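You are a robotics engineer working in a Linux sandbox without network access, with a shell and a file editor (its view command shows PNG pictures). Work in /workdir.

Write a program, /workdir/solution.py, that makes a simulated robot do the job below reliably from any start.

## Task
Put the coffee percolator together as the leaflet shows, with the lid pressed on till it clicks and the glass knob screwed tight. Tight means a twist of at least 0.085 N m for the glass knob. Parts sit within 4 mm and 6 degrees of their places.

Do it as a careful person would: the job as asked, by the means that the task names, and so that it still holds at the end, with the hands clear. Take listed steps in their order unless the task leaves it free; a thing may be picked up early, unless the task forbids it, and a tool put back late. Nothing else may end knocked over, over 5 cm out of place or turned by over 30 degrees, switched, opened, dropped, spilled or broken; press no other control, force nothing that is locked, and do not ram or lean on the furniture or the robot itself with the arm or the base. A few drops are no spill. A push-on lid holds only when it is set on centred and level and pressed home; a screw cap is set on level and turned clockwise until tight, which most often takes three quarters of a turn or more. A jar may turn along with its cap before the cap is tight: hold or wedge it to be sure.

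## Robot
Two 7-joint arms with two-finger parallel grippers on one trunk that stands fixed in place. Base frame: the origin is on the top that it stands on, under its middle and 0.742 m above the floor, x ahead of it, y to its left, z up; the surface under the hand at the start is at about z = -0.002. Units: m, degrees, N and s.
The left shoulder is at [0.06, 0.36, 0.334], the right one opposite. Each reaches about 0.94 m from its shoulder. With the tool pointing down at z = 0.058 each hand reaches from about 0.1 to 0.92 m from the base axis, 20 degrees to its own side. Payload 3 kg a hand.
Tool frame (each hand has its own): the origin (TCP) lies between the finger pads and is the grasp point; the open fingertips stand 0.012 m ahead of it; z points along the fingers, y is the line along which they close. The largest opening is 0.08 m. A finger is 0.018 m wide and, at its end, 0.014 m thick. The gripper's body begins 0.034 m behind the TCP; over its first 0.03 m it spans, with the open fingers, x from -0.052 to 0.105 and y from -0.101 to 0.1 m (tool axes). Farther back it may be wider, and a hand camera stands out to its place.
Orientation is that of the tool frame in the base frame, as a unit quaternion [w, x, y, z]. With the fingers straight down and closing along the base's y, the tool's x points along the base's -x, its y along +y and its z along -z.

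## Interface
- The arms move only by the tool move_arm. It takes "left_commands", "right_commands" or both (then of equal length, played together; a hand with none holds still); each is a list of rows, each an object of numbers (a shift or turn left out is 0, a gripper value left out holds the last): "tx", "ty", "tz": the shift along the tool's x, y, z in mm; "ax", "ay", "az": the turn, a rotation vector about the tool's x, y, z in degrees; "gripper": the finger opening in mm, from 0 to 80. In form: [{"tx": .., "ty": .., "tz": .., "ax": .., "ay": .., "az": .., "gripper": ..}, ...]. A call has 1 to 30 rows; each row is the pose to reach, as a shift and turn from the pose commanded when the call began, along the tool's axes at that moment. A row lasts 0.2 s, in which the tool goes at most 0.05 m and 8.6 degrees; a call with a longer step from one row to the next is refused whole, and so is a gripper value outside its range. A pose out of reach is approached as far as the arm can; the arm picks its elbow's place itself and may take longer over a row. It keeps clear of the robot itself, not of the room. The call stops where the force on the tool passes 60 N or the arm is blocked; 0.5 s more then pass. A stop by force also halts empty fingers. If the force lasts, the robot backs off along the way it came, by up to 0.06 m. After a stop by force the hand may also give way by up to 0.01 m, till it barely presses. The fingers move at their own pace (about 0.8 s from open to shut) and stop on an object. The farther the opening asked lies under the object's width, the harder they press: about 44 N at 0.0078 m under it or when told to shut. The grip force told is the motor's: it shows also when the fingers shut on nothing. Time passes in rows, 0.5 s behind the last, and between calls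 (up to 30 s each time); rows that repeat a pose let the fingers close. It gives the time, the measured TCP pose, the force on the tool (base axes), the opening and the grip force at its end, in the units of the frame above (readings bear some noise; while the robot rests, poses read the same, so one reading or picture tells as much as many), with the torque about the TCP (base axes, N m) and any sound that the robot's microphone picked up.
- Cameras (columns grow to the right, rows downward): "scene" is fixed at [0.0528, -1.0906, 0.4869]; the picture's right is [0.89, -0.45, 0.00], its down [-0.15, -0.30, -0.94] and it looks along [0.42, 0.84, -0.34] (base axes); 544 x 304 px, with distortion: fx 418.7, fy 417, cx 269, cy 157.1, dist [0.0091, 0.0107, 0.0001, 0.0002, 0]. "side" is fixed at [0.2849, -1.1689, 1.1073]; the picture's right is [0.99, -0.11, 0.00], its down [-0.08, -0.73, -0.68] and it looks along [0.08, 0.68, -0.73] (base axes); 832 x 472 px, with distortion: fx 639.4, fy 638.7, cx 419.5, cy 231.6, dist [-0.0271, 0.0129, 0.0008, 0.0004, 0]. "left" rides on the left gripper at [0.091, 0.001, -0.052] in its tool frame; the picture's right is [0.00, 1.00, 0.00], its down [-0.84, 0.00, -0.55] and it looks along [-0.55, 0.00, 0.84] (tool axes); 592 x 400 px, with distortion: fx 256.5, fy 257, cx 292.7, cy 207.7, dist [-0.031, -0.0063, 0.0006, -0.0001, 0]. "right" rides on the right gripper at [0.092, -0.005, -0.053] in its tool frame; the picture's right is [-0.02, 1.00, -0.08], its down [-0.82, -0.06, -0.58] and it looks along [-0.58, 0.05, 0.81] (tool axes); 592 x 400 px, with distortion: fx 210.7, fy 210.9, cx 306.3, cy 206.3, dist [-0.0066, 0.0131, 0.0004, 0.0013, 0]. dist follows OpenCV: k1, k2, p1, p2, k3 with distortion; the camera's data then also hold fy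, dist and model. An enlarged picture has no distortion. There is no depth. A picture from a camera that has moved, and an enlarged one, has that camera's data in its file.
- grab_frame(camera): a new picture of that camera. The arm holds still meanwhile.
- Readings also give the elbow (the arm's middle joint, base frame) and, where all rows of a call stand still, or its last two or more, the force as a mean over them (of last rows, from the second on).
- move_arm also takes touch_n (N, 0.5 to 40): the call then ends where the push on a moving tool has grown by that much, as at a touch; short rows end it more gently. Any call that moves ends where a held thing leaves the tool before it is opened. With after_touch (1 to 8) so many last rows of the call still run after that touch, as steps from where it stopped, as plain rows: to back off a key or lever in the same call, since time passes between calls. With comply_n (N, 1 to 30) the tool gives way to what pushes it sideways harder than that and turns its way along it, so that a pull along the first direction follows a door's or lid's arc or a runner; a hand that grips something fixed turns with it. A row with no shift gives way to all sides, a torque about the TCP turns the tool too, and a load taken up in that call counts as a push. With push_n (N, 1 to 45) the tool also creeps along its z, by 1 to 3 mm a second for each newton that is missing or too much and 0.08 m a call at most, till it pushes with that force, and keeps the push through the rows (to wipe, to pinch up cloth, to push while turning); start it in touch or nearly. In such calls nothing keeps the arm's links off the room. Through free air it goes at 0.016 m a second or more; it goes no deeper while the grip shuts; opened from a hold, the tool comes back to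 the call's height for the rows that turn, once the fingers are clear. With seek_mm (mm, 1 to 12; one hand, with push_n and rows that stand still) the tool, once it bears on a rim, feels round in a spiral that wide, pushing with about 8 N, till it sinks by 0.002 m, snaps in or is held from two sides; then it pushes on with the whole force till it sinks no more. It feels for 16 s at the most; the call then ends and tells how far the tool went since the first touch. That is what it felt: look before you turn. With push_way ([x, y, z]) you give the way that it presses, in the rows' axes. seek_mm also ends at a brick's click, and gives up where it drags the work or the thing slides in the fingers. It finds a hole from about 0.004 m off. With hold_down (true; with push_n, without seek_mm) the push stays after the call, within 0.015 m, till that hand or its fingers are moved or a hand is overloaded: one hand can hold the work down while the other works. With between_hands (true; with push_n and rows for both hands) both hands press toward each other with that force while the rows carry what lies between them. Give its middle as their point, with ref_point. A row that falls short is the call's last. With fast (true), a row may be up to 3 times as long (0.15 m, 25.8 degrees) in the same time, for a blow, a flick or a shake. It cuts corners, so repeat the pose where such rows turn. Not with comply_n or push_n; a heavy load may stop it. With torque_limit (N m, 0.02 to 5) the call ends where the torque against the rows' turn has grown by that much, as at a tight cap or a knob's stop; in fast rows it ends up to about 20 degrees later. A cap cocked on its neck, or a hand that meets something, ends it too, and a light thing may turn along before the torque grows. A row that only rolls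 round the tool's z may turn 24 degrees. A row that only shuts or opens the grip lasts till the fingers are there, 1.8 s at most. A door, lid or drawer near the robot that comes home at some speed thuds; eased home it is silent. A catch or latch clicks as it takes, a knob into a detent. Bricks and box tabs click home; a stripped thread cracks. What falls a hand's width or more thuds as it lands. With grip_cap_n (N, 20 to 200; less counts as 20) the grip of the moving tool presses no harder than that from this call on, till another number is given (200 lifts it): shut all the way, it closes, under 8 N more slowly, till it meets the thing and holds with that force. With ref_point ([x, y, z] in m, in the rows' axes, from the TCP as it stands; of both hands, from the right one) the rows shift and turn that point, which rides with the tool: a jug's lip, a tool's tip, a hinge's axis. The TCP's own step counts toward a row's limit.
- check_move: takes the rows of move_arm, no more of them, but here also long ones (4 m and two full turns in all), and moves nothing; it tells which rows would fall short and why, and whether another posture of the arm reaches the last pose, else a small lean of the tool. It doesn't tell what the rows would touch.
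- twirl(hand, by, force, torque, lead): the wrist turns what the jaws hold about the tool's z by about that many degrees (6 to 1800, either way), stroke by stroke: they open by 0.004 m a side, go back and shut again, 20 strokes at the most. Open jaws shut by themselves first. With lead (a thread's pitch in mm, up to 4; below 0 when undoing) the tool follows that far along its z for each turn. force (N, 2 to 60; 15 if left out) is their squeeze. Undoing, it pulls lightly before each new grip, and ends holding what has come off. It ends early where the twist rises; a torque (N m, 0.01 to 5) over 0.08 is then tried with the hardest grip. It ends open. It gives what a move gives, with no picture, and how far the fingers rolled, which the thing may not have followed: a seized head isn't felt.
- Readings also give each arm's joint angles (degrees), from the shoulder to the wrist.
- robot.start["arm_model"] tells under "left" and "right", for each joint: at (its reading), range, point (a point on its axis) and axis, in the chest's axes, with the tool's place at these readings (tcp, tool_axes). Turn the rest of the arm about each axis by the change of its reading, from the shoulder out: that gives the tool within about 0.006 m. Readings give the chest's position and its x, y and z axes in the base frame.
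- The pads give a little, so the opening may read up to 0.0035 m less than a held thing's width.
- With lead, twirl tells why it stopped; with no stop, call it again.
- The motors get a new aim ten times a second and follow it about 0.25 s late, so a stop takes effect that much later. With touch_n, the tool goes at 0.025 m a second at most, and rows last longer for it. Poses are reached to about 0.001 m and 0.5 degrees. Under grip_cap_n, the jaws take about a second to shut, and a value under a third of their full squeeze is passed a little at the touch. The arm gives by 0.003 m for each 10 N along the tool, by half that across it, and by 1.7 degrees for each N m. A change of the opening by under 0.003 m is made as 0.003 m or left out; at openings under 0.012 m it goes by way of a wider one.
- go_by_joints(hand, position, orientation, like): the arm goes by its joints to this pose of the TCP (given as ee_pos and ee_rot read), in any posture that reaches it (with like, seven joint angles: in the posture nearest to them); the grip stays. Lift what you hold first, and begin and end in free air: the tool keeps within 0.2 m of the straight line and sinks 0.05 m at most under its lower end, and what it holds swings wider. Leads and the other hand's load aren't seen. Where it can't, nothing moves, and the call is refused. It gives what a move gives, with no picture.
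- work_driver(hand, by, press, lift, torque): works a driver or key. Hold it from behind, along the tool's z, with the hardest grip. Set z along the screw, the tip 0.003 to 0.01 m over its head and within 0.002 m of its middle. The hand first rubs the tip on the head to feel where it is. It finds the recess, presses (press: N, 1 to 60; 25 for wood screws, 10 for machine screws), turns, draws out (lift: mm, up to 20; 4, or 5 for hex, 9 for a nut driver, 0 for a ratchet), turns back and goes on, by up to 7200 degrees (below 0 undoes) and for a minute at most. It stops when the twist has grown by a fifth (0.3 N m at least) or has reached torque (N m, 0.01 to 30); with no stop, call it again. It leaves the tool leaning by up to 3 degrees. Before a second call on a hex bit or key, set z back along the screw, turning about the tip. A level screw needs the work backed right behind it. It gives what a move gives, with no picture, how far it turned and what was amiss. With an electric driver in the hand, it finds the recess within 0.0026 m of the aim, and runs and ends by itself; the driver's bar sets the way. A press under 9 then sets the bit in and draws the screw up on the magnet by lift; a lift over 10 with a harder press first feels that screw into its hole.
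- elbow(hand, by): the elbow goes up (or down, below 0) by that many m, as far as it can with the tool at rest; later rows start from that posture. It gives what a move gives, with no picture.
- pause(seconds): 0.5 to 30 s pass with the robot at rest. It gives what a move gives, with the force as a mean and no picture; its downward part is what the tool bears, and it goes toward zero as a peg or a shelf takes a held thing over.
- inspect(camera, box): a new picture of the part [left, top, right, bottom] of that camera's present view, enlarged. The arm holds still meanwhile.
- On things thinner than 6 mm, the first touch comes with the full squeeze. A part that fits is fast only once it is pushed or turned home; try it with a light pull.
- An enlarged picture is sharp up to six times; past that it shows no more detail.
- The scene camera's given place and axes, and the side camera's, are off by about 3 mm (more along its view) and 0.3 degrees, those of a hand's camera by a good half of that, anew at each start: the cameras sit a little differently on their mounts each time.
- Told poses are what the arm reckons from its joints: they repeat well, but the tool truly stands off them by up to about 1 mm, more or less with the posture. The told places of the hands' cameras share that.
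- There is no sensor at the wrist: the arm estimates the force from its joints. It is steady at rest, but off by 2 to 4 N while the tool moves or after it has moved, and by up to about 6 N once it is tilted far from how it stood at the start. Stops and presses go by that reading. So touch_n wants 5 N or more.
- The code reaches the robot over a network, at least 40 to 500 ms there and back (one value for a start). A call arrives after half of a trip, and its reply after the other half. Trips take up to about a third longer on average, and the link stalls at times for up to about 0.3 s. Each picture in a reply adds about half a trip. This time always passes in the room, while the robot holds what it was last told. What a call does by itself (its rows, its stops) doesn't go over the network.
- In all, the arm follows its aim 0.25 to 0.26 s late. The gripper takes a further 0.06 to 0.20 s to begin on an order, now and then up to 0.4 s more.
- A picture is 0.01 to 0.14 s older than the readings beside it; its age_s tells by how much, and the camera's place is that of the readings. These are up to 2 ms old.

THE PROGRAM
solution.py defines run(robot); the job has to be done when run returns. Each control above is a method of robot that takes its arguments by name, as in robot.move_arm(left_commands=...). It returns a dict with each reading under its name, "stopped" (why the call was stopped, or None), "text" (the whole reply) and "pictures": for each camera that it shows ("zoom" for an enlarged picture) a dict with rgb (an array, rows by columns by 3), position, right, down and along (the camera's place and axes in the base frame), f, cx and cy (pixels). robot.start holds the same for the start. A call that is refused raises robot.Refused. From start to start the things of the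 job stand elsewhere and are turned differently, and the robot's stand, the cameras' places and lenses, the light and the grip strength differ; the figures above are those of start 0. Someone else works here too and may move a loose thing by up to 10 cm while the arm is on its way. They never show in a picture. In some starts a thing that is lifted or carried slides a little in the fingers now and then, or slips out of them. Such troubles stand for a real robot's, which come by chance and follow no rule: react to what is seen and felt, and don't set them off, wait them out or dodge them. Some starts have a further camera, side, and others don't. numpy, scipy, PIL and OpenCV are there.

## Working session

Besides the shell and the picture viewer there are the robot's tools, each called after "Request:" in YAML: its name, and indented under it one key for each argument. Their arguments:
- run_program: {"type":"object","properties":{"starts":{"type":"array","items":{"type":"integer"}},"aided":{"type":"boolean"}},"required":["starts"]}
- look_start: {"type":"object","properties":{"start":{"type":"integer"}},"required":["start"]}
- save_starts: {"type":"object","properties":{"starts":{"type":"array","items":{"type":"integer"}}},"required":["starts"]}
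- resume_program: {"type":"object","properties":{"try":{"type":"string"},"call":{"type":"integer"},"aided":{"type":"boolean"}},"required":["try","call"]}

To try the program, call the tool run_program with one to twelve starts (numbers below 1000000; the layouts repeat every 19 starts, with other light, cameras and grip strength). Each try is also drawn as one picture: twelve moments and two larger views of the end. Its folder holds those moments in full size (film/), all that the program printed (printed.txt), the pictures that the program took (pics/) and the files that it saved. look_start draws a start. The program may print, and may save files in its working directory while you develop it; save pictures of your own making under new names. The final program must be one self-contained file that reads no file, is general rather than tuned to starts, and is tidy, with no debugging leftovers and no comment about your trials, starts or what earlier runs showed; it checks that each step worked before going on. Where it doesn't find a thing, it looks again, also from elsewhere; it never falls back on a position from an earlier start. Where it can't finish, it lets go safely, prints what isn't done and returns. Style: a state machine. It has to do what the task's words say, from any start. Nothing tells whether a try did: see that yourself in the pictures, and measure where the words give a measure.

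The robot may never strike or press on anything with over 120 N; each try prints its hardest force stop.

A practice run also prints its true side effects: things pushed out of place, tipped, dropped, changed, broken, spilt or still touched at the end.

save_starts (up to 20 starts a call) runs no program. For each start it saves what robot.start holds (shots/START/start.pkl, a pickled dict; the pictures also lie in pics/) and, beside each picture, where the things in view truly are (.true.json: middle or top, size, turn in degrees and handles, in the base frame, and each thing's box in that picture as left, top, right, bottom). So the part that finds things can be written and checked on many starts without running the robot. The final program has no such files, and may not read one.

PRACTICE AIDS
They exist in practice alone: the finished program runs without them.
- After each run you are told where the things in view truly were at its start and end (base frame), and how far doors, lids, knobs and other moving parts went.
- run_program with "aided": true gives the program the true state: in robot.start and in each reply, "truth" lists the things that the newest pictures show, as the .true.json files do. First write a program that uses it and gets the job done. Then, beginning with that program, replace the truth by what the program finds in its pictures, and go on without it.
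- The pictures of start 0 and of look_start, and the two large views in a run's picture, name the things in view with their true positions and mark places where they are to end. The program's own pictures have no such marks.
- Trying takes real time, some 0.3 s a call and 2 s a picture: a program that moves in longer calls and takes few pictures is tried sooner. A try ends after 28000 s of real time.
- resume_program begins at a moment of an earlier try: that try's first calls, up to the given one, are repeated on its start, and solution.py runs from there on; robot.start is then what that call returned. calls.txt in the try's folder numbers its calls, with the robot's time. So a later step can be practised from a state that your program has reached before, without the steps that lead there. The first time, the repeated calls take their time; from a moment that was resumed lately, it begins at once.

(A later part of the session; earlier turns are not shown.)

```bash
cd /workdir; cat src/10_kin.py src/40_motion.py
```

```text
# ---------------------------------------------------------------- geometry

DOWN = np.diag([-1.0, 1.0, -1.0])      # fingers down, closing along the base's y
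UP = np.array([0.0, 0.0, 1.0])


def turn(axis, degrees):
    return Rotation.from_euler(axis, degrees, degrees=True).as_matrix()


def unit(v):
    v = np.asarray(v, float)
    return v / np.maximum(np.linalg.norm(v, axis=-1, keepdims=True), 1e-12)


def norm(v):
    return float(np.linalg.norm(v))


def wrap(degrees):
    return (degrees + 180.0) % 360.0 - 180.0


def bearing(v):
    return float(np.degrees(np.arctan2(v[1], v[0])))


def angle_between(a, b):
    return float(np.degrees(np.arccos(np.clip(unit(a) @ unit(b), -1, 1))))


def swing(a, b):
    """The shortest rotation that takes direction a to direction b."""
    axis = np.cross(unit(a), unit(b))
    if norm(axis) < 1e-9:
        axis = np.cross(a, [0.3, 0.9, 0.1])
    return Rotation.from_rotvec(unit(axis) * angle_between(a, b), degrees=True).as_matrix()


def pose(R=None, p=(0, 0, 0)):
    T = np.eye(4)
    T[:3, 3] = p
    if R is not None:
        T[:3, :3] = R
    return T


def inverse(T):
    return pose(T[:3, :3].T, -T[:3, :3].T @ T[:3, 3])


def apply(T, points):
    return np.asarray(points, float) @ T[:3, :3].T + T[:3, 3]


def shifted(T, by):
    return pose(T[:3, :3], T[:3, 3] + by)


def spun(T, degrees):
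    return T @ pose(turn('z', degrees))


def backed_off(T, distance):
    return shifted(T, -distance * T[:3, 2])


def level(v):
    return np.asarray(v) * (1, 1, 0)


def tool_axes(heading, pitch=0.0):
    """Tool orientation; with a positive pitch the fingers point toward the heading."""
    return turn('z', heading) @ turn('y', -pitch) @ DOWN


def grid(*axes):
    return np.stack(np.meshgrid(*axes, indexing='ij'), -1).reshape(-1, len(axes)).astype(float)


# ---------------------------------------------------------------- arm kinematics
# The left arm is the mirror image of the right one, so one chain serves both.

SHOULDER = np.array([0.06, -0.36, 0.334])
UPPER_ARM, FOREARM, ELBOW_OFFSET, WRIST_OFFSET, TOOL_LENGTH = 0.316, 0.384, 0.0825, 0.088, 0.207
CHAIN = [(0, 0, 0), (0, 0, -90), (0, UPPER_ARM, 90), (ELBOW_OFFSET, 0, 90),
         (-ELBOW_OFFSET, FOREARM, -90), (0, 0, 90), (WRIST_OFFSET, 0, 90)]
JOINT_SIGN = np.array([1, 1, 1, -1, 1, -1, 1])
JOINT_ZERO = np.array([0, 0, 0, 0, 0, 180, 180])
MIRROR = np.diag([1.0, -1.0, 1.0, 1.0])

# Balls (frame, x, y, z, radius) that cover the links; frame 7 is the tool.
LINK_BALLS = np.array(
    [(1, 0, 0, 0.07, 0.06), (1, 0, 0, -0.07, 0.06),
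     (1, 0, -0.12, 0, 0.06), (1, 0, -0.17, 0, 0.06), (2, 0, 0, -0.09, 0.06),
     (3, 0, 0, 0.055, 0.058), (3, 0, 0, -0.055, 0.058), (3, 0, 0, 0, 0.058),
     (3, -0.08, 0.06, 0, 0.058), (3, -0.08, 0.11, 0, 0.06), (4, 0, 0, -0.22, 0.06),
     (4, 0, 0.04, -0.17, 0.05), (4, 0, 0.075, -0.12, 0.035), (4, 0, 0.085, -0.07, 0.035),
     (4, 0, 0.07, 0, 0.06), (5, 0, 0, 0, 0.052), (5, 0.045, 0, 0, 0.05),
     (5, 0.085, -0.01, 0, 0.05), (5, 0.085, 0.04, 0, 0.052), (6, 0, 0, 0.07, 0.047)]
    + [(7, 0, y, -0.118, 0.026) for y in (-0.07, -0.04, 0.04, 0.07)]
    + [(7, 0, y, -0.088, 0.028) for y in np.linspace(-0.078, 0.078, 6)]
    + [(7, 0, y, -0.053, 0.021) for y in np.linspace(-0.085, 0.085, 9)]
    + [(7, 0.088, 0, -0.056, 0.024), (7, 0.055, 0, -0.08, 0.018), (7, -0.036, 0, -0.058, 0.023)])
UPPER_BALLS, WRIST_BALLS = slice(0, 5), slice(13, None)


def balls_along(a, b, radius, count):
    return np.column_stack([np.linspace(a, b, count), np.full(count, radius)])


PEDESTAL_BALLS = np.vstack([balls_along((0.06, -0.36, 0.05), (0.06, -0.36, 0.33), 0.062, 9),
                            balls_along((0.05, -0.36, 0.02), (-0.03, -0.36, 0.02), 0.085, 3)])
TRUNK_BALLS = np.vstack([balls_along((0, 0, 0.015), (0, 0, 0.035), 0.06, 2),
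                         balls_along((-0.01, 0, 0.12), (-0.16, 0, 0.83), 0.03, 20),
                         balls_along((-0.18, 0, 0.9), (-0.12, 0, 0.92), 0.1, 2)]
                        + [balls_along((0.056, y, 0.095), (-0.085, y, 0.095), 0.021, 6) for y in (-0.015, 0.015)])


def link_step(i, theta):
    """Transforms of link i for an array of joint angles in radians."""
    a, d, alpha = CHAIN[i]
    ca, sa = np.cos(np.radians(alpha)), np.sin(np.radians(alpha))
    c, s = np.cos(theta), np.sin(theta)
    T = np.zeros((len(theta), 4, 4))
    T[:, 0, 0], T[:, 0, 1], T[:, 0, 3] = c, -s, a
    T[:, 1, 0], T[:, 1, 1], T[:, 1, 2], T[:, 1, 3] = s * ca, c * ca, -sa, -d * sa
    T[:, 2, 0], T[:, 2, 1], T[:, 2, 2], T[:, 2, 3] = s * sa, c * sa, ca, d * ca
    T[:, 3, 3] = 1
    return T


class Chain:
    """Forward and inverse kinematics of one arm, for many postures at once."""

    def __init__(self, side, ranges):
        self.flip = MIRROR if side == 'left' else np.eye(4)
        self.low, self.high = np.array(ranges, float).T
        self.shoulder = apply(self.flip, SHOULDER)
        self.pedestal = PEDESTAL_BALLS @ self.flip

    def frames(self, joints):
        theta = np.radians(np.atleast_2d(joints) * JOINT_SIGN + JOINT_ZERO)
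        T, frames = pose(p=SHOULDER), []
        for i in range(7):
            T = T @ link_step(i, theta[:, i])
            frames.append(T)
        frames.append(T @ pose(p=(0, 0, TOOL_LENGTH)))
        return self.flip @ np.stack(frames, 1) @ self.flip

    def tool(self, joints):
        return self.frames(joints)[0, 7]

    def balls(self, frames):
        """Centres of the link balls."""
        F = frames[:, LINK_BALLS[:, 0].astype(int)]
        return np.einsum('nbij,bj->nbi', F[..., :3, :3], apply(self.flip, LINK_BALLS[:, 1:4])) + F[..., :3, 3]

    def margin(self, joints):
        """How many degrees the nearest joint is from its end."""
        return np.minimum(joints - self.low, self.high - joints).min(-1)

    def postures(self, T, last=None):
        """All postures that reach a tool pose, for given angles of the last joint."""
        if last is None:
            last = np.arange(self.low[6] + 2, self.high[6], 4.0)
        goal = pose(p=-SHOULDER) @ self.flip @ T @ self.flip @ pose(p=(0, 0, -TOOL_LENGTH))
        t7 = np.radians(np.tile(last, 4) + JOINT_ZERO[6])
        wrist_branch = np.repeat([1, 1, -1, -1], len(last))
        shoulder_branch = np.repeat([1, -1, 1, -1], len(last))
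        F6 = goal @ np.linalg.inv(link_step(6, t7))
        s6 = -np.einsum('nji,nj->ni', F6[:, :3, :3], F6[:, :3, 3])
        upper, fore = np.hypot(UPPER_ARM, ELBOW_OFFSET), np.hypot(FOREARM, ELBOW_OFFSET)
        bend = np.arctan2(ELBOW_OFFSET, UPPER_ARM) + np.arctan2(ELBOW_OFFSET, FOREARM)
        with np.errstate(invalid='ignore'):
            t4 = -bend - np.arccos(((s6 ** 2).sum(1) - upper ** 2 - fore ** 2) / (2 * upper * fore))
            across = ELBOW_OFFSET * (1 - np.cos(t4)) - UPPER_ARM * np.sin(t4)
            along = ELBOW_OFFSET * np.sin(t4) - UPPER_ARM * np.cos(t4) - FOREARM
            t6 = np.arctan2(s6[:, 0], s6[:, 1]) + wrist_branch * np.arccos(along / np.hypot(s6[:, 0], s6[:, 1]))
        t5 = np.arctan2(s6[:, 2] * across, (s6[:, 0] * np.cos(t6) - s6[:, 1] * np.sin(t6)) * across)
        lower = (link_step(3, t4) @ link_step(4, t5) @ link_step(5, t6))[:, :3, :3]
        R = F6[:, :3, :3] @ lower.transpose(0, 2, 1)
        t2 = shoulder_branch * np.arccos(np.clip(R[:, 2, 2], -1, 1))
        t1 = np.arctan2(shoulder_branch * R[:, 1, 2], shoulder_branch * R[:, 0, 2])
        t3 = np.arctan2(shoulder_branch * R[:, 2, 1], -shoulder_branch * R[:, 2, 0])
        joints = (np.degrees(np.stack([t1, t2, t3, t4, t5, t6, t7], 1)) - JOINT_ZERO) * JOINT_SIGN
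        joints = joints[np.isfinite(joints).all(1)]
        middle = (self.low + self.high) / 2
        joints = middle + wrap(joints - middle)
        return joints[self.margin(joints) > 0]

    def nearest(self, T, joints):
        """The posture at a tool pose that is most like the one given, or that one if there is none."""
        return min(self.postures(T), key=lambda found: norm(found - joints), default=joints)


# ---------------------------------------------------------------- motion

class Trouble(Exception):
    """A step did not work out; the state machine decides what to do about it."""


class Refusal(Trouble):
    """The robot would not carry out a call."""


@contextmanager
def tolerated():
    """A trouble within this block is only reported."""
    try:
        yield
    except Trouble as trouble:
        print(trouble)


def gaps(centres, radii, balls):
    """Smallest gap between each posture's balls (n, b, 3) and a set of fixed balls."""
    if not len(balls):
        return np.full(len(centres), 1.0)
    square = (centres ** 2).sum(-1)[..., None] + (balls[:, :3] ** 2).sum(-1) - 2 * centres @ balls[:, :3].T
    return ((np.sqrt(np.maximum(square, 0)) - balls[:, 3]).min(2) - radii).min(1)


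class Hand:
    """One arm with its gripper and camera."""

    REST = np.array([-35.0, -35, 0, 110, 0, 105, -35])
    GUARD = np.array([27, 14, 38, 14]) * MM       # kept from the other arm, trunk, pedestals and upper arm
    GIVE = 0.43 * MM                   # how far the arm and the pads give for each newton of push

    def __init__(self, robot, side, room):
        self.robot, self.side, self.room = robot, side, room
        self.other = None
        start, model = robot.start, robot.start['arm_model'][side]
        self.chain = Chain(side, model['range'])
        self.held = None               # the body in the fingers, in the tool frame
        self.grip = 0.0                # the opening at which they took it
        self.shunned = []              # postures that it failed to reach or to move on from
        self.heard = ''
        self.read(start)
        self.aim = self.T              # the pose last commanded
        self.lens = start['pictures'][side]
        axes = np.array(start['chest axes']).T @ np.array(model['tool_axes']).T
        tool = pose(Rotation.from_matrix(axes).as_matrix(), self.T[:3, 3])
        self.told_mount = inverse(tool) @ camera_pose(self.lens)
        self.mount, self.calibrated = self.told_mount, False

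    def read(self, reply):
        if self.side + '_ee_pos' not in reply:
            return
        w, x, y, z = reply[self.side + '_ee_rot']
        self.T = pose(Rotation.from_quat([x, y, z, w]).as_matrix(), reply[self.side + '_ee_pos'])
        self.joints = np.array(reply[self.side + '_joint angles'], float)
        self.balls = self.balls_at(self.joints)
        self.opening = reply[self.side + '_opening']
        self.squeezing = reply[self.side + '_gripper_force'] > 4
        self.force = np.array(reply[self.side + '_ft_force'], float)
        self.torque = np.array(reply[self.side + '_wrist_torque'], float)

    def call(self, control, **arguments):
        try:
            reply = getattr(self.robot, control)(**arguments)
        except self.robot.Refused as refusal:
            raise Refusal('%s was refused for the %s arm: %s' % (control, self.side, refusal))
        self.read(reply)
        self.other.read(reply)
        self.heard += ' '.join(text for text in reply['text'].splitlines() if text.startswith('heard'))
        if self.held and (self.opening < self.grip - 3 * MM or 'left the tool' in (reply['stopped'] or '')):
            self.held, self.aim = None, self.T
            raise Trouble('it slipped out of the fingers')
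        return reply

    def settle(self, seconds=0.6):
        self.call('pause', seconds=seconds)

    def play(self, rows, **options):
        """Plays rows of move_arm; tells why they were stopped, if they were."""
        return self.call('move_arm', **{self.side + '_commands': rows}, **options)['stopped']

    def load(self):
        """Balls on the corners and in the middle of what it holds, in the tool frame."""
        if not self.held:
            return []
        corners = self.held.corners()
        return [(*at, 0.004) for at in corners[::1 + len(corners) // 45]] + [(*self.held.middle(), 0.014)]

    # -- clearance and paths

    def balls_at(self, joints):
        return np.column_stack([self.chain.balls(self.chain.frames(joints))[0], LINK_BALLS[:, 4]])

    @cached_property
    def resting_balls(self):
        return self.balls_at(self.REST)

    def clearance(self, joints, opening=None, touching=(), alone=False, guarded=True):
        """Two rows of smallest gaps, for each posture: to anything, and (counted threefold) to the robot's guard.

        The fingers and their load may touch the things named, and then the table too.
        Alone means that the other arm will have gone to rest.
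        """
        frames = self.chain.frames(joints)
        half = (self.opening if opening is None else opening) / 2
        fingers = np.array([(0, way * (half + y), z, r) for way in (-1, 1)
                            for y, z, r in ((0.007, 0.003, 0.01), (0.016, -0.02, 0.013))])
        riding = np.vstack([fingers, *self.load()])
        links, tool = self.chain.balls(frames), frames[:, 7]
        centres = np.concatenate([links, riding[:, :3] @ tool[:, :3, :3].transpose(0, 2, 1) + tool[:, None, :3, 3]], 1)
        radii = np.concatenate([LINK_BALLS[:, 4], riding[:, 3]])
        wrist = centres[:, WRIST_BALLS]
        folded = np.linalg.norm(wrist[:, :, None] - links[:, None, UPPER_BALLS], axis=-1) - radii[UPPER_BALLS]
        moving, carried = slice(UPPER_BALLS.stop, len(LINK_BALLS)), slice(len(LINK_BALLS), None)
        other = self.other.resting_balls if alone else self.other.balls
        to_robot = np.array([gaps(centres, radii, other), gaps(centres, radii, TRUNK_BALLS),
                             gaps(wrist, radii[WRIST_BALLS], np.vstack([self.chain.pedestal, self.other.chain.pedestal])),
                             (folded.min(2) - radii[WRIST_BALLS]).min(1)]).T
        to_room = np.minimum((self.room.distance(centres[:, moving]) - radii[moving]).min(1),
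                             (self.room.distance(centres[:, carried], touching) - radii[carried]).min(1))
        return np.array([np.minimum(to_room, to_robot.min(1)), 3 * (to_robot - guarded * self.GUARD).min(1)])

    def awkwardness(self, joints):
        """Low for postures with the elbow up and every joint well inside its range."""
        room = np.minimum(joints - self.chain.low, self.chain.high - joints)
        stretch = np.maximum(0, 60 - joints[:, 3]) / 25
        failed = sum(4.0 * (np.linalg.norm(joints - bad, axis=1) < 30) for bad in self.shunned)
        return ((np.maximum(0, 20 - room) / 12) ** 2).sum(1) + stretch ** 2 + failed \
            + (joints[:, 2] / 80) ** 2 + (joints[:, 4] / 120) ** 2 + (joints[:, 0] / 150) ** 2

    def best_posture(self, poses, gap=0.02, alone=True, **shape):
        """(cost, joints) of the best posture at the first pose from which the tool can go on to the others.

        The cost is infinite where there is none.
        """
        track, cost = [], 0.0
        for T in poses:
            joints = self.chain.postures(T)
            joints = joints[self.chain.margin(joints) > 3]
            if not len(joints):
                return np.inf, None
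            if track:
                change = np.linalg.norm(track[-1][:, None] - joints, axis=-1)
                joints, change = joints[change.argmin(1)], change.min(1)
                cost = cost + np.where(change < 70, (change / 50) ** 2, np.inf)
            cost = cost + self.awkwardness(joints) / len(poses)
            track.append(joints)
        order = np.argsort(cost)[:np.isfinite(cost).sum()]
        for batch in (order[:2], order[2:24:2]):
            if len(batch):
                clear = self.clearance(np.vstack([joints[batch] for joints in track]), alone=alone, **shape)
                clear = clear.reshape(-1, len(batch)).min(0)
                total = np.where(clear >= gap, cost[batch] + 60 * np.maximum(0, gap + 0.025 - clear), np.inf)
                if np.isfinite(total.min()):
                    return total.min(), track[0][batch[total.argmin()]]
        return np.inf, None

    def way_is_clear(self, a, b, gap=0.03):
        """True if the straight way in joint space keeps its distance, or gains it from a tight end."""
        count = int(np.abs(b - a).max() / 2.5) + 3
        way = np.linspace(a, b, count)
        clear = self.clearance(way)
        run = np.linspace(0, np.abs(b - a).max(), count) * 0.0005
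        need = np.minimum(gap, np.minimum(clear[:, :1] + run, clear[:, -1:] + run[::-1]) - 0.004)
        return bool((clear >= need).all())

    def raised(self, joints, height):
        T = self.chain.tool(joints)
        return self.chain.nearest(shifted(T, UP * max(height - T[2, 3], 0.03)), joints)

    def find_way(self, goal):
        """Postures that lead to the goal: straight, over the top, or by two trees that grow together."""
        if self.way_is_clear(self.joints, goal):
            return [goal]
        for height in (0.0, 0.22, 0.26, 0.3, 0.35, 0.42):
            way = [self.joints, self.raised(self.joints, height), self.raised(goal, height), goal]
            if all(self.way_is_clear(a, b) for a, b in zip(way, way[1:])):
                return self.shorten(way)
        random = np.random.default_rng(0)
        trees = [[(self.joints, None)], [(goal, None)]]
        for attempt in range(500):
            grown, facing = trees[attempt % 2], trees[1 - attempt % 2]
            share = random.dirichlet([1, 1, 0.6])
            via = share @ np.array([self.joints, goal, self.REST]) + random.normal(0, min(8 + attempt / 4, 45), 7)
            via = np.clip(via, self.chain.low + 8, self.chain.high - 8)
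            via[3] = max(via[3], 45)
            if self.clearance(via).min() < 0.035:
                continue
            ends = [min(tree, key=lambda node: norm(node[0] - via)) for tree in (grown, facing)]
            if not self.way_is_clear(ends[0][0], via):
                continue
            grown.append((via, ends[0]))
            if self.way_is_clear(via, ends[1][0]):
                halves = [[], []]
                for half, node in zip(halves, ends):
                    while node:
                        half.append(node[0])
                        node = node[1]
                way = halves[0][::-1] + [via] + halves[1]
                return self.shorten(way[::-1] if attempt % 2 else way)
        raise Trouble('no clear way for the %s arm' % self.side)

    def shorten(self, way):
        kept, at = [], 0
        while at < len(way) - 1:
            at = next((i for i in range(len(way) - 1, at + 1, -1) if self.way_is_clear(way[at], way[i])), at + 1)
            kept.append(way[at])
        return kept

    def legs(self, a, b):
        """Cuts a way in joint space into legs along which the tool goes nearly straight."""
        tool = self.chain.frames(np.linspace(a, b, 15))[:, 7, :3, 3]
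        off = np.linalg.norm(tool - np.linspace(tool[0], tool[-1], 15), axis=1).max()
        if off < 0.15 and tool[:, 2].min() > min(tool[0, 2], tool[-1, 2]) - 0.035:
            return [b]
        return self.legs(a, (a + b) / 2) + self.legs((a + b) / 2, b)

    def go(self, joints):
        """One leg of a way: by the joints, or else by the tool's poses along it."""
        postures = np.linspace(self.joints, joints, 2 + int(norm(joints - self.joints) / 20))[1:]
        way = self.chain.frames(postures)[:, 7]
        x, y, z, w = Rotation.from_matrix(way[-1, :3, :3]).as_quat().tolist()
        try:
            stopped = self.call('go_by_joints', hand=self.side, position=way[-1, :3, 3].tolist(),
                                orientation=[w, x, y, z], like=joints.tolist())['stopped']
        except Refusal:
            for posture, T in zip(postures, way):
                self.move(T)
                if self.is_off(posture):
                    break
            return
        self.aim = self.T if stopped else way[-1]
        if stopped:
            raise Trouble('the %s arm was stopped: %s' % (self.side, stopped))

    def travel(self, goal):
        """Goes to a posture along a clear way, which is planned anew where the arm strays from it."""
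        if not self.is_off(goal, 0.3):
            return
        self.shunned.append(goal)
        for _ in range(4):
            way = [self.joints] + self.find_way(goal)
            for joints in (leg for a, b in zip(way, way[1:]) for leg in self.legs(a, b)):
                self.go(joints)
                if self.is_off(joints):
                    break
            if self.is_at(self.chain.tool(goal), 8 * MM):
                self.shunned.pop()
                return
        raise Trouble('the %s arm does not keep to its way' % self.side)

    def is_off(self, joints, degrees=20):
        return np.abs(joints - self.joints).max() > degrees

    def rest(self):
        if self.is_off(self.REST, 10):
            self.travel(self.REST)

    # -- straight moves

    def rows_to(self, goal, shares):
        step = inverse(self.aim) @ goal
        whole = np.r_[step[:3, 3] / MM, Rotation.from_matrix(step[:3, :3]).as_rotvec(degrees=True)]
        return [dict(zip(('tx', 'ty', 'tz', 'ax', 'ay', 'az'), (whole * share).tolist())) for share in shares]

    def may_reach(self, T):
        """False if the robot's guard against touching itself keeps the tool from a pose."""
        return 'no clear posture' not in self.call('check_move', **{self.side + '_commands': self.rows_to(T, [1])})['text']

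    def follow(self, goal, shares, **options):
        """Goes straight to a pose, with a row at each of some shares of the way; tells why it was stopped."""
        way = unit(goal[:3, 3] - self.aim[:3, 3])
        stopped = self.play(self.rows_to(goal, shares), **options)
        self.aim = shifted(goal, way * (way @ (self.T - goal)[:3, 3])) if stopped else goal
        if not self.is_at(self.aim, 1.6 * MM) and (stopped or 'touch_n' not in options):
            self.aim = self.T
        return stopped

    def is_at(self, T, within=3 * MM):
        return np.abs(apply(self.T - T, 0.05 * np.eye(3))).max() < within

    def move(self, goal, speed=0.12, **options):
        """A straight move through free air, which has to arrive."""
        for _ in range(2):
            step = inverse(self.aim) @ goal
            rows = max(norm(step[:3, 3]) / (0.2 * speed), np.degrees(Rotation.from_matrix(step[:3, :3]).magnitude()) / 8)
            stopped = self.follow(goal, np.linspace(0, 1, min(int(rows) + 2, 31))[1:], **options)
            if self.is_at(goal):
                return
            if stopped and 'touch_n' not in options:
                break
        self.shunned.append(self.joints)
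        raise Trouble('the %s hand did not arrive: %s' % (self.side, stopped or 'out of reach'))

    def feel_to(self, goal):
        """A slow move that fails at a touch."""
        self.move(goal, 0.025, touch_n=9)

    def lower(self, goal, snags):
        """Goes down to a pose or to a touch, slowly where the tool is at one of some heights."""
        for _ in range(4):
            top, bottom = self.aim[2, 3], goal[2, 3]
            slow = [z + MM * np.arange(-3.0, 5.0, 1.5) for z in snags]
            heights = np.sort(np.r_[np.arange(bottom, top, 0.04), np.ravel(slow)])[::-1]
            heights = heights[(heights >= bottom) & (heights < top - 0.5 * MM)]
            if not len(heights) or not self.follow(goal, (top - heights) / (top - bottom), touch_n=6):
                return
            if top - self.T[2, 3] < 1 * MM:
                return

    def push(self, force, rolls, **options):
        """Presses down for a row at each of some rolls about the tool's z; tells why it was stopped."""
        stopped = self.play([{'az': float(roll)} for roll in rolls], push_n=force,
                            push_way=(-UP @ self.aim[:3, :3]).tolist(), **options)
        sunk = self.T[2, 3] - self.GIVE * force - self.aim[2, 3]
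        self.aim = self.T if stopped else shifted(spun(self.aim, rolls[-1]), sunk * UP)
        return stopped

    def roll_room(self, way):
        """How many degrees the tool can roll about its z over the pot, clockwise (1) or back (-1)."""
        angles = np.arange(0, 151, 5)
        joints = self.joints + np.outer(way * self.chain.flip[1, 1] * angles, np.arange(7) == 6)
        clear = self.clearance(joints, touching=('pot', *PARTS)).min(0)
        free = (joints[:, 6] > self.chain.low[6] + 12) & (joints[:, 6] < self.chain.high[6] - 12)
        free = (free | (angles < 20) & free[4]) & (clear > min(clear[0], 0.008) - 0.002)
        return int(angles[max(np.cumprod(free).sum() - 1, 0)])

    def set_fingers(self, opening, **options):
        self.play([{'gripper': float(np.clip(opening / MM, 0, 80))}], **options)

    def release(self):
        """Opens the fingers a little, and takes back what is left of a push."""
        self.held = None
        if self.squeezing:
            self.set_fingers(self.opening + 0.012)
        if self.T[2, 3] - self.aim[2, 3] > 1.5 * MM:
            self.move(shifted(self.aim, (self.T - self.aim)[2, 3] * UP))
            self.aim = self.T

    # -- camera

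    def view_from(self, tool):
        """The geometry of the camera's plain view with the tool at a pose."""
        return View(self.lens, self, tool)

    def look_at(self, points, border=6):
        """An enlarged picture that takes in these points, as far as the camera sees them."""
        plain = self.view_from(self.T)
        pixels = plain.project(points)
        size = np.array([plain.width, plain.height], float)
        low, high = np.clip(pixels.min(0) - border, 0, size), np.clip(pixels.max(0) + border, 0, size)
        span = size * np.clip(((high - low) / size).max(), 1 / 6, 1)
        corner = np.clip((low + high - span) / 2, 0, size - span)
        box = [int(round(v)) for v in (*corner, *(corner + span))]
        picture = self.robot.inspect(camera=self.side, box=box)['pictures']['zoom']
        return View(picture, self, camera_pose(picture) @ inverse(self.told_mount))

    def picture_of(self, body, border=8):
        view = self.look_at(body.corners(), border)
        if body.shape is SHAPES['spring']:
            view.fill_coil(body.middle())
        return view

    def viewing_pose(self, camera, target, heading):
        """The tool pose that puts the camera at a place, looking at a target."""
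        along = unit(np.subtract(target, camera))
        down = unit(np.cross(along, turn('z', heading)[:, 1]))
        return pose(np.column_stack([np.cross(down, along), down, along]), camera) @ inverse(self.mount)

    def look_from(self, cameras, target, headings=range(-180, 180, 30)):
        """Takes the camera to the most comfortable of some places, with the other arm out of the way."""
        self.other.rest()
        found = [self.best_posture([self.viewing_pose(camera, target, heading)], 0.03)
                 for camera in cameras for heading in headings]
        found = [(-cost - np.abs(joints - self.joints).max() / 90, joints) for cost, joints in found if cost < np.inf]
        for joints in best_few(found, 4):
            with tolerated():
                self.travel(joints)
                return self.settle()
        raise Trouble('the %s camera cannot be brought there' % self.side)

    def calibrate(self):
        """Corrects the camera's place on its bracket by where it sees the open fingers."""
        view = self.look_at(apply(self.T, grid([-0.01, 0.01], [-0.058, 0.058], [-0.008, 0.014])))
        along = view.T[:3, 2]
        guesses = [match(view, view.gripper.moved(depth * MM * along), 7 * MM, 0.4 * MM, normal=along)
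                   for depth in range(-10, 11)]
        agreeing, seen = best(fit([view], guess, (3, 3, 5, 0, 0, 0.03, 0), view.gripper, about=view.T)
                              for guess in best_few(guesses, 4))
        if agreeing > 0.72:
            self.mount, self.calibrated = inverse(seen.T) @ view.T, True
```

```bash
cd /workdir; cat src/50_eyes.py src/60_plan.py
```

```text
# ---------------------------------------------------------------- looking

TABLE_MIDDLE = np.array([0.38, 0.0, 0.0])


class Eyes:
    """Finds and measures things with the hands' cameras."""

    def __init__(self, room, hands):
        self.room, self.hands = room, hands
        self.surveys = self.pairs = 0

    def look_from(self, cameras, target):
        """Brings a camera to one of some places; gives its hand."""
        near, far = self.hands if target[1] > 0 else self.hands[::-1]
        try:
            near.look_from(cameras, target)
            return near
        except Trouble:
            far.look_from(cameras, target)
            return far

    def survey(self):
        """Pictures of the whole table, from other places each time."""
        dx, dy, _ = min(self.surveys, 1) * 0.06 * turn('z', 140 * self.surveys)[:, 0]
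        self.surveys += 1
        views = []
        for hand, way in zip(self.hands, (1, -1)):
            for x, y in ((0.40 + dx, (0.45 + dy) * way), (0.43 + dx, (0.12 + dy) * way)):
                hand.look_from([(x, y, 0.6)], (x, y, 0), [0])
                if not hand.calibrated:
                    hand.calibrate()
                views += [hand.look_at(grid([x0, x0 + 0.39], [y0, y0 + 0.56], [0]), 0)
                          for x0 in (-0.04, 0.30) for y0 in (y - 0.5, y - 0.06)]
        self.room.map_table(views)
        self.room.find_leaflet()
        return views

    def gauge(self):
        """Views of the pot from two heights tell the size of the parts and the height of the table."""
        pot, axis = self.room.pot, self.room.pot.T[:3, 3]
        frame = pot.place(circle(72, 130)[:, :3])
        hand = self.look_from([axis + 0.58 * UP], axis)
        views = [hand.look_at(frame)]
        hand.look_from([axis + 0.36 * UP], axis)
        views.append(hand.look_at(frame))
        _, pot = best(match(views[1], Body(pot.shape, pot.T, size), 0.012) for size in np.arange(0.86, 1.1, 0.01))
        _, pot = best(match(views[1], pot.turned(yaw), 0.002) for yaw in range(0, 360, 3))
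        for _ in range(3):
            (_, far), (agreeing, near) = (fit([view], match(view, pot, 0.003, 0.5 * MM)[1], (5, 5, 30, 0, 0, 3, 0))
                                          for view in views)
            rims = [body.place(0.14 * UP) - view.eye for body, view in zip((far, near), views)]
            scale = (views[1].eye[2] - views[0].eye[2]) / (rims[0][2] - rims[1][2])
            origin = views[1].eye + scale * (near.T[:3, 3] - views[1].eye)
            pot = Body(pot.shape, pose(near.T[:3, :3], origin), pot.size * scale)
        if agreeing < 0.55 or abs(pot.T[2, 3]) > 0.03:
            raise Trouble('the pot does not look as it should')
        self.room.size, self.room.table = pot.size, pot.T[2, 3]
        self.room.put('pot', pot)

    def see_pot(self, hand, yaws=(0,)):
        """Finds the pot anew, near where it was."""
        pot = self.room.pot
        view = hand.look_at(pot.place(circle(72, 135)[:, :3]))
        held = [hand.held.carried(view.tool)] if hand.held else []
        shapes = {pot.shape, CLOSED_POT if 'spreader' in self.room.seated else pot.shape}
        _, pot = best(match(view, Body(shape, pot.T, pot.size), 0.015, 0.6 * MM, held, by_colour=False) for shape in shapes)
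        _, pot = best(match(view, pot.turned(yaw), 1 * MM, 0.6 * MM, held, by_colour=False) for yaw in yaws)
        agreeing, pot = fit([view], pot, (2, 2, 0.4, 0, 0, 2, 0), others=held)
        if agreeing < 0.4:
            raise Trouble('the pot is not where it was')
        self.room.put('pot', pot)

    def revisit_pot(self):
        axis = self.room.pot.T[:3, 3]
        self.see_pot(self.look_from([axis + 0.42 * UP], axis), range(0, 360, 3))

    def see_held(self, hand):
        """Measures how the part sits in the fingers, in which it may have slid."""
        view = hand.picture_of(hand.held.carried(hand.T), 14)
        held = hand.held.carried(view.tool)
        play = (0.5, 0.3, 1, 0.5, 1, 0, held.shape.slack)
        agreeing, seen = fit([view], held, play, about=view.tool)
        if agreeing < 0.75:
            slid = [held.carried(view.tool @ pose(turn('y', tilt), (x * MM, 0, z * MM)) @ inverse(view.tool))
                    for x, z, tilt in grid((0, -3, 3), np.arange(-4.5, 14, 1.5), range(-12, 13, 3))]
            slid = best_few(((match(view, body, 0.5 * MM, by_colour=False)[0], body) for body in slid), 6)
            agreeing, seen = best([(agreeing + 0.05, seen)] + [fit([view], body, play, about=view.tool) for body in slid])
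        if agreeing < 0.5:
            raise Trouble('it does not sit well in the fingers')
        hand.held = seen.carried(inverse(view.tool))

    def see_seat(self, hand, name):
        """The seat of the held part, measured on the thing that guides it there."""
        self.see_pot(hand)
        room, guide = self.room, PARTS[name].guide
        others = room.others(guide) + [hand.held.carried(hand.T)]
        if name == 'handle':
            view = hand.look_at(room.pot.place(room.pot.shape.solids[2].corners), 20)
            _, pot = best(match(view, room.pot.turned(yaw), 0.7 * MM, 0.3 * MM, others, by_colour=False)
                          for yaw in range(-10, 11))
            agreeing, pot = fit([view], pot, (0.5, 0.5, 0.3, 0, 0, 2, 0), others=others, reach=1)
            if agreeing < 0.5:
                raise Trouble('the socket is not where it was')
            room.put('pot', pot)
        if guide == 'pot':
            return room.seat(name)
        body = room.things[guide]
        top = UP * body.shape.corners[:, 2].max()
        view = hand.look_at(body.corners()[body.shape.corners[:, 2] > top[2] - 0.03])
        _, seen = match(view, body, 3 * MM, 0.25 * MM, others, by_colour=False)
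        agreeing, seen = fit([view], seen, (2, 2, 0.3, 0.5, 0.5, 0, 0), body, others, pose(p=body.place(top)))
        return room.seat(name).moved(level(seen.place(top) - body.place(top)) * (agreeing > 0.45))

    def see_seated(self, hand, name):
        """True if the part is seen to sit in its seat: from above, or from the side where the pot does not hide it."""
        room = self.room
        places = {'knob': circle(170, 310, 6)[:, :3], 'handle': grid([0.1, 0.2], [-0.15, 0.15], [0.33])}
        hand.look_from(room.pot.place(places.get(name, circle(60, 400, 4)[:, :3])),
                       room.pot.place((0.04 * (name == 'handle'), 0, 0.12)))
        self.see_pot(hand)
        seat, others = room.seat(name), room.others(name, *['pot'] * (name == 'lid'))
        view = hand.picture_of(seat)
        _, body = match(view, seat, 5 * MM, 0.4 * MM, others, by_colour=False)
        aside, proud = (0.1, -2) if name == 'knob' else (1, 0)
        agreeing, body = fit([view], body, (aside, aside, 2, 1, 1, 1, seat.shape.slack), seat, others)
        return agreeing > 0.68 and room.sits(name, body, proud)

    def from_two_sides(self, spot, height, aside, picture):
        """Two pictures of a spot, past the tall things near it, and from other sides each time."""
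        self.pairs += 1
        away, around = self.room.away(spot), spot + circle(30, 0, 8)[:, :3]
        across = turn('z', bearing(away) + 90 + min(norm(away) / 0.3, 1) * wrap(140 * self.pairs) / 2)[:, 0]
        overs = level(spot) + height * UP + [0 * UP, 0.25 * level(TABLE_MIDDLE - spot), 0.7 * unit(away) * aside]
        views = []
        for cameras in (overs - aside * across, overs + aside * across):
            hidden = np.array([MOUNTS.hides(around, camera).sum() for camera in cameras])
            views.append(picture(self.look_from(cameras[hidden <= hidden.min() + 1], spot)))
        return views

    def locate(self, name, spot):
        """The part near a spot, however it stands, lies or leans there, or None."""
        room = self.room
        around = level(spot) + circle(180, 30, 16)[:, :3]
        views = self.from_two_sides(level(spot), 0.48, 0.08, lambda hand: hand.look_at(around))
        searches = [(room.standing(name) + room.lying(name), False), (room.perched(name, (5, 20, 40)), True)]
        if norm(level(spot - room.pot.T[:3, 3])) < 0.2:
            searches.insert(1, (room.perched(name, np.arange(PARTS[name].seat, PARTS[name].entry + 20, 14)), True))
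        for stances, loose in searches:
            score, body = room.search(name, views, stances, loose)
            if score < 0.15:
                continue
            height, aside = (0.38, 0.06) if norm(level(body.middle() - room.pot.middle())) < 0.05 else (0.34, 0.13)
            close = self.from_two_sides(body.middle(), height, aside, lambda hand: hand.picture_of(body, 16))
            score, body = best([room.search(name, close, stances, loose), room.confirm(name, close, body, loose)])
            lean = 5 if loose else 0
            agreeing, body = fit(close, body, (3, 3, 3, lean, lean, 5, body.shape.slack),
                                 others=room.others(name) + [MOUNTS], reach=3)
            if score > 0.28 and agreeing > (0.6 if loose else 0.5):
                return body
        return None


# ---------------------------------------------------------------- grasps and postures

HOVER, LIFT = 0.06, 0.07
PITCHES = (0, -15, 15, -22, 22, -30, 30, -45, 45, -60, 60, -75, 75)

# A grasp is the tool's pose in the thing's frame, with the width between the fingers.
Grasp = namedtuple('Grasp', 'cost T width')
# A pick begins at a posture over the thing, and ends with a shift of it and a roll about the tool's z.
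Pick = namedtuple('Pick', 'cost name hand joints grasp shift roll', defaults=[0])


def cheapest(plans):
    return min((plan for plan in plans if plan and plan[0] < np.inf), key=lambda plan: plan[0], default=None)


def effort(a, b):
    return norm(a - b) / 100


def wide_opening(width):
    return min(width + 0.015, 0.08)


class Planner:
    """Chooses the hand, the grasp and the postures for bringing a part to its seat."""

    def __init__(self, room, hands):
        self.room, self.hands = room, hands

    def grasps(self, name):
        """Grasps from above and at a slant; all but the handle's can be spun about the thing's axis."""
        room, size = self.room, self.room.size * MM
        if name == 'pot' and 'lid' in room.seated:
            top = room.seated[-1]
            return [grasp._replace(T=inverse(room.pot.T) @ room.seat(top).T @ grasp.T) for grasp in self.grasps(top)[:1]]
        if name == 'pot':
            return [Grasp(0, pose(DOWN, (0, 48.5 * size, 134 * size + FINGERTIP)), 3 * size)]
        part, found = PARTS[name], []
        holds = [(0, 0, 0, 0, part.width)]       # cost, heading, x, further depth, width
        if name == 'handle':
            holds = [hold for heading in (0, 180) for hold in (
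                (0, heading, -22, 0, 17.6), (1.5, heading, 0, 4, 19.6), (1.5, heading + 90, -15.7, 12, 52.6),
                (3, heading, TANG_X, 3, 17.6))]
        for pitch in PITCHES:
            lean = np.radians(abs(pitch))
            height = part.tips * size + FINGERTIP * np.cos(lean) + 8 * MM * np.sin(lean)
            if room.things[name].T[2, 2] < 0.5:
                height = (part.tips + 8) * size
            found += [Grasp(cost + abs(pitch) / (8 if name in ROUND else 24),
                            pose(tool_axes(heading, pitch), (x * size, 0, height - depth * size)), width * size)
                      for cost, heading, x, depth, width in holds if x > TANG_X or tool_axes(heading, pitch)[0, 2] > 0.6]
        return sorted(found, key=lambda grasp: grasp.cost)

    def lift(self, name):
        """The shift that takes a part out of the pot, or off the table past whatever overhangs it."""
        body, seat = self.room.things[name], self.room.seat(name, PARTS[name].clear)
        if norm(level(body.T[:3, 3] - seat.T[:3, 3])) < 0.04:
            return max((seat.T - body.T)[2, 3], 0.04) * UP
        away, corners = unit(self.room.away(body.middle())), body.corners()
        for aside in (0.04, 0, 0.08) if near_mounts(body, 0.03) else (0, 0.04, 0.08):
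            shift = LIFT * UP + aside * away
            gap = self.room.distance(corners + np.linspace(0 * shift, shift, 12)[:, None], (name,)).min(1)
            if gap.min() > min(gap[0], 5 * MM) - 2 * MM:
                return shift
        return LIFT * UP

    def picks(self, hand, name, grasp, shift, guarded=True, roll=0):
        """The ways in which a hand can take a thing with a grasp."""
        body, opening = self.room.things[name], wide_opening(grasp.width)
        touching = (name, *(self.room.seated if name == 'pot' else ()))
        tips = grid([-0.008, 0.008], np.array([-1, 1]) * (opening / 2 + 0.014), [FINGERTIP])
        for spin in [0] if name == 'handle' else range(0, 360, 15 if body.T[2, 2] > 0.5 else 180):
            T = spun(body.T, spin) @ grasp.T
            rise = max(self.room.table + 1.5 * MM - apply(T, tips)[:, 2].min(), 0)
            if rise > 10 * MM:
                continue
            T = shifted(T, rise * UP)
            cost, joints = hand.best_posture([backed_off(T, HOVER), T, spun(shifted(T, shift), roll)], 0.005,
                                             opening=opening, touching=touching, guarded=guarded)
            if cost < np.inf:
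                yield Pick(cost + grasp.cost + 0.3 * effort(hand.joints, joints), name, hand, joints,
                           grasp._replace(T=inverse(body.T) @ T), shift, roll)

    def release_height(self, name, grasp):
        """Where the part is let go. The spring's seat lies deeper than the fingers reach, so it slides down."""
        if name != 'spring':
            return PARTS[name].seat
        return float(np.interp(angle_between(grasp.T[:3, 2], -UP), (0, 45, 60), (114, 136, 141)))

    def sidesteps(self, hand, name, grasp):
        """Shifts from over the seat, in the tool frame, after which the camera sees the pot past the held part."""
        held = self.room.seat(name, PARTS[name].clear)
        above = held.T @ grasp.T
        target = self.room.pot.place(np.array((SOCKET_X, 0, SOCKET_TOP) if name == 'handle' else (0, 0, 150)) * MM)
        found = []
        for shift in circle(40 if name == 'handle' else 100, 25, 24)[:, :3]:
            view = hand.view_from(shifted(above, shift))
            shown = view.shows(target + circle(15, 0, 8)[:, :3], [held.moved(shift)]).mean()
            found.append((shown - 0.3 * np.abs(view.project(target) / view.centre - 1).max(), shift @ above[:3, :3]))
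        return [best(entry for entry in found if way * entry[1][1] > 0)[1] for way in (-1, 1)]

    def placings(self, hand, name, grasp):
        """(cost, posture beside the seat) for each way of putting the part on with a grasp."""
        low, high = (self.room.seat(name, height).T for height in (self.release_height(name, grasp), PARTS[name].clear))
        for step in self.sidesteps(hand, name, grasp):
            for spin in range(0, 360, 20) if name in ROUND else [0]:
                above, end = spun(high, spin) @ grasp.T, spun(low, spin) @ grasp.T
                beside = above @ pose(p=step)
                cost, joints = hand.best_posture([beside, above, end], 0.002,
                                                 opening=grasp.width + 0.01, touching=('pot', *PARTS))
                if cost < np.inf:
                    below = level(beside[:3, 3]) + grid([0], [0], [0.02, 0.06, 0.1, 0.14])
                    yield cost + 20 * max(0.05 - self.room.distance(below, (name,)).min(), 0), joints

    def free_spots(self, name, near):
        """A few places on the bare table with room around them."""
        spots = grid(np.arange(0.25, 0.56, 0.05), np.arange(-0.3, 0.31, 0.05), [self.room.table + 0.03])
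        room = np.minimum(self.room.distance(spots, (name,)), MOUNTS.distance(spots) - 0.05)
        return best_few(((min(gap, 0.12) + 0.05 * self.room.bare_share(spot, 0.06) - 0.1 * norm(spot - near)
                          - 0.1 * norm(spot - TABLE_MIDDLE), level(spot)) for spot, gap in zip(spots, room)), 3)

    def set_downs(self, hand, name, grasp, near):
        """(cost, posture over the place, body there) for each way of standing the part on the table."""
        for spot in self.free_spots(name, near):
            for yaw in range(0, 360, 30):
                body = self.room.resting(name, yaw).moved(spot)
                end = body.T @ grasp.T
                cost, joints = hand.best_posture([shifted(end, LIFT * UP), end, backed_off(end, HOVER)], 0.006,
                                                 opening=grasp.width + 0.012, touching=(name,))
                if cost < np.inf:
                    yield cost, joints, body

    def set_down(self, hand, name, grasp):
        """The best way of standing the held part on the table so that it can be taken again, or None."""
        ways = self.set_downs(hand, name, grasp, hand.T[:3, 3])
        ways = best_few(((-way[0] - effort(hand.joints, way[1]), way) for way in ways), 12)
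        for way in ways:
            with self.room.supposing(name, way[2]):
                if self.direct(name):
                    return way
        return cheapest(ways)

    def direct(self, name):
        """The best pick with which the part can go straight to its seat, or None."""
        chosen, shift = None, self.lift(name)
        for grasp in self.grasps(name):
            if chosen and chosen.cost < grasp.cost + 2.5:
                break
            for hand in self.hands:
                picks = list(self.picks(hand, name, grasp, shift))
                placings = list(self.placings(hand, name, picks[0].grasp)) if picks else []
                chosen = cheapest([chosen] + [pick._replace(cost=pick.cost + cost + effort(pick.joints, joints))
                                              for pick in picks for cost, joints in placings])
        return chosen

    def by_the_table(self, name):
        """The best pick with which the part can be stood on a free spot, or None.

        Where every pick comes close to the robot's mounts, the robot is asked which of them it allows.
        """
        shift, body = self.lift(name), self.room.things[name]
        for guarded in (True, False)[:1 + near_mounts(body)]:
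            picks = [pick for grasp in self.grasps(name) for hand in self.hands
                     for pick in self.picks(hand, name, grasp, shift, guarded)]
            allowed = (pick for pick in sorted(picks, key=lambda pick: pick.cost)
                       if guarded or pick.hand.may_reach(backed_off(body.T @ pick.grasp.T, -2 * MM)))
            for pick in islice(allowed, 20):
                if any(self.set_downs(pick.hand, name, pick.grasp, body.middle())):
                    return pick
        return None

    def making_room(self, name):
        """A pick of the loose part, or of the pot, that is in this part's way, or None."""
        room, middle = self.room, self.room.things[name].middle()
        for other in PARTS:
            if other in room.things and other not in (name, *room.seated) and room.things[other].distance([middle])[0] < 0.1:
                with room.supposing(other, None):
                    freed = self.direct(name) or self.by_the_table(name)
                pick = freed and self.by_the_table(other)
                if pick:
                    return pick
        for far, angle in grid((0.025, 0.045, 0.08), (0, -45, 45)):
            shift = far * turn('z', angle) @ unit(level(room.pot.middle() - middle))
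            if room.has_space_for(room.pot.moved(shift)):
                with room.supposing('pot', room.pot.moved(shift)):
                    freed = self.direct(name) or self.by_the_table(name)
                if freed:
                    return self.pick_of_pot(shift)
        return None

    def turning_pot(self):
        """A pick that turns the pot clockwise by its knob, where its socket is hard to get at, or None."""
        room = self.room
        turned = {angle: room.pot.at(spun(room.pot.T, -angle)) for angle in range(0, 181, 15)}

        def ways(pot):
            with room.supposing('pot', pot):
                found = (way for grasp in self.grasps('handle') for hand in self.hands
                         for way in self.placings(hand, 'handle', grasp))
                return len(list(islice(found, 30)))

        now = ways(room.pot)
        if now < 15 and all(room.has_space_for(turned[angle]) for angle in (15, 30, 45, 60)) \
                and any(ways(turned[angle]) > 2 * now for angle in (60, 120, 180)):
            return self.pick_of_pot(np.zeros(3), 60)
        return None

    def pick_of_pot(self, shift, roll=0):
        grasp = self.grasps('pot')[0]
        return cheapest(pick for hand in self.hands for pick in self.picks(hand, 'pot', grasp, shift, roll=roll))

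    def next_pick(self, name):
        """The pick that brings the part nearer to its seat, or None."""
        return (name == 'handle' and self.turning_pot()) or self.direct(name) or self.by_the_table(name) \
            or self.making_room(name)
```

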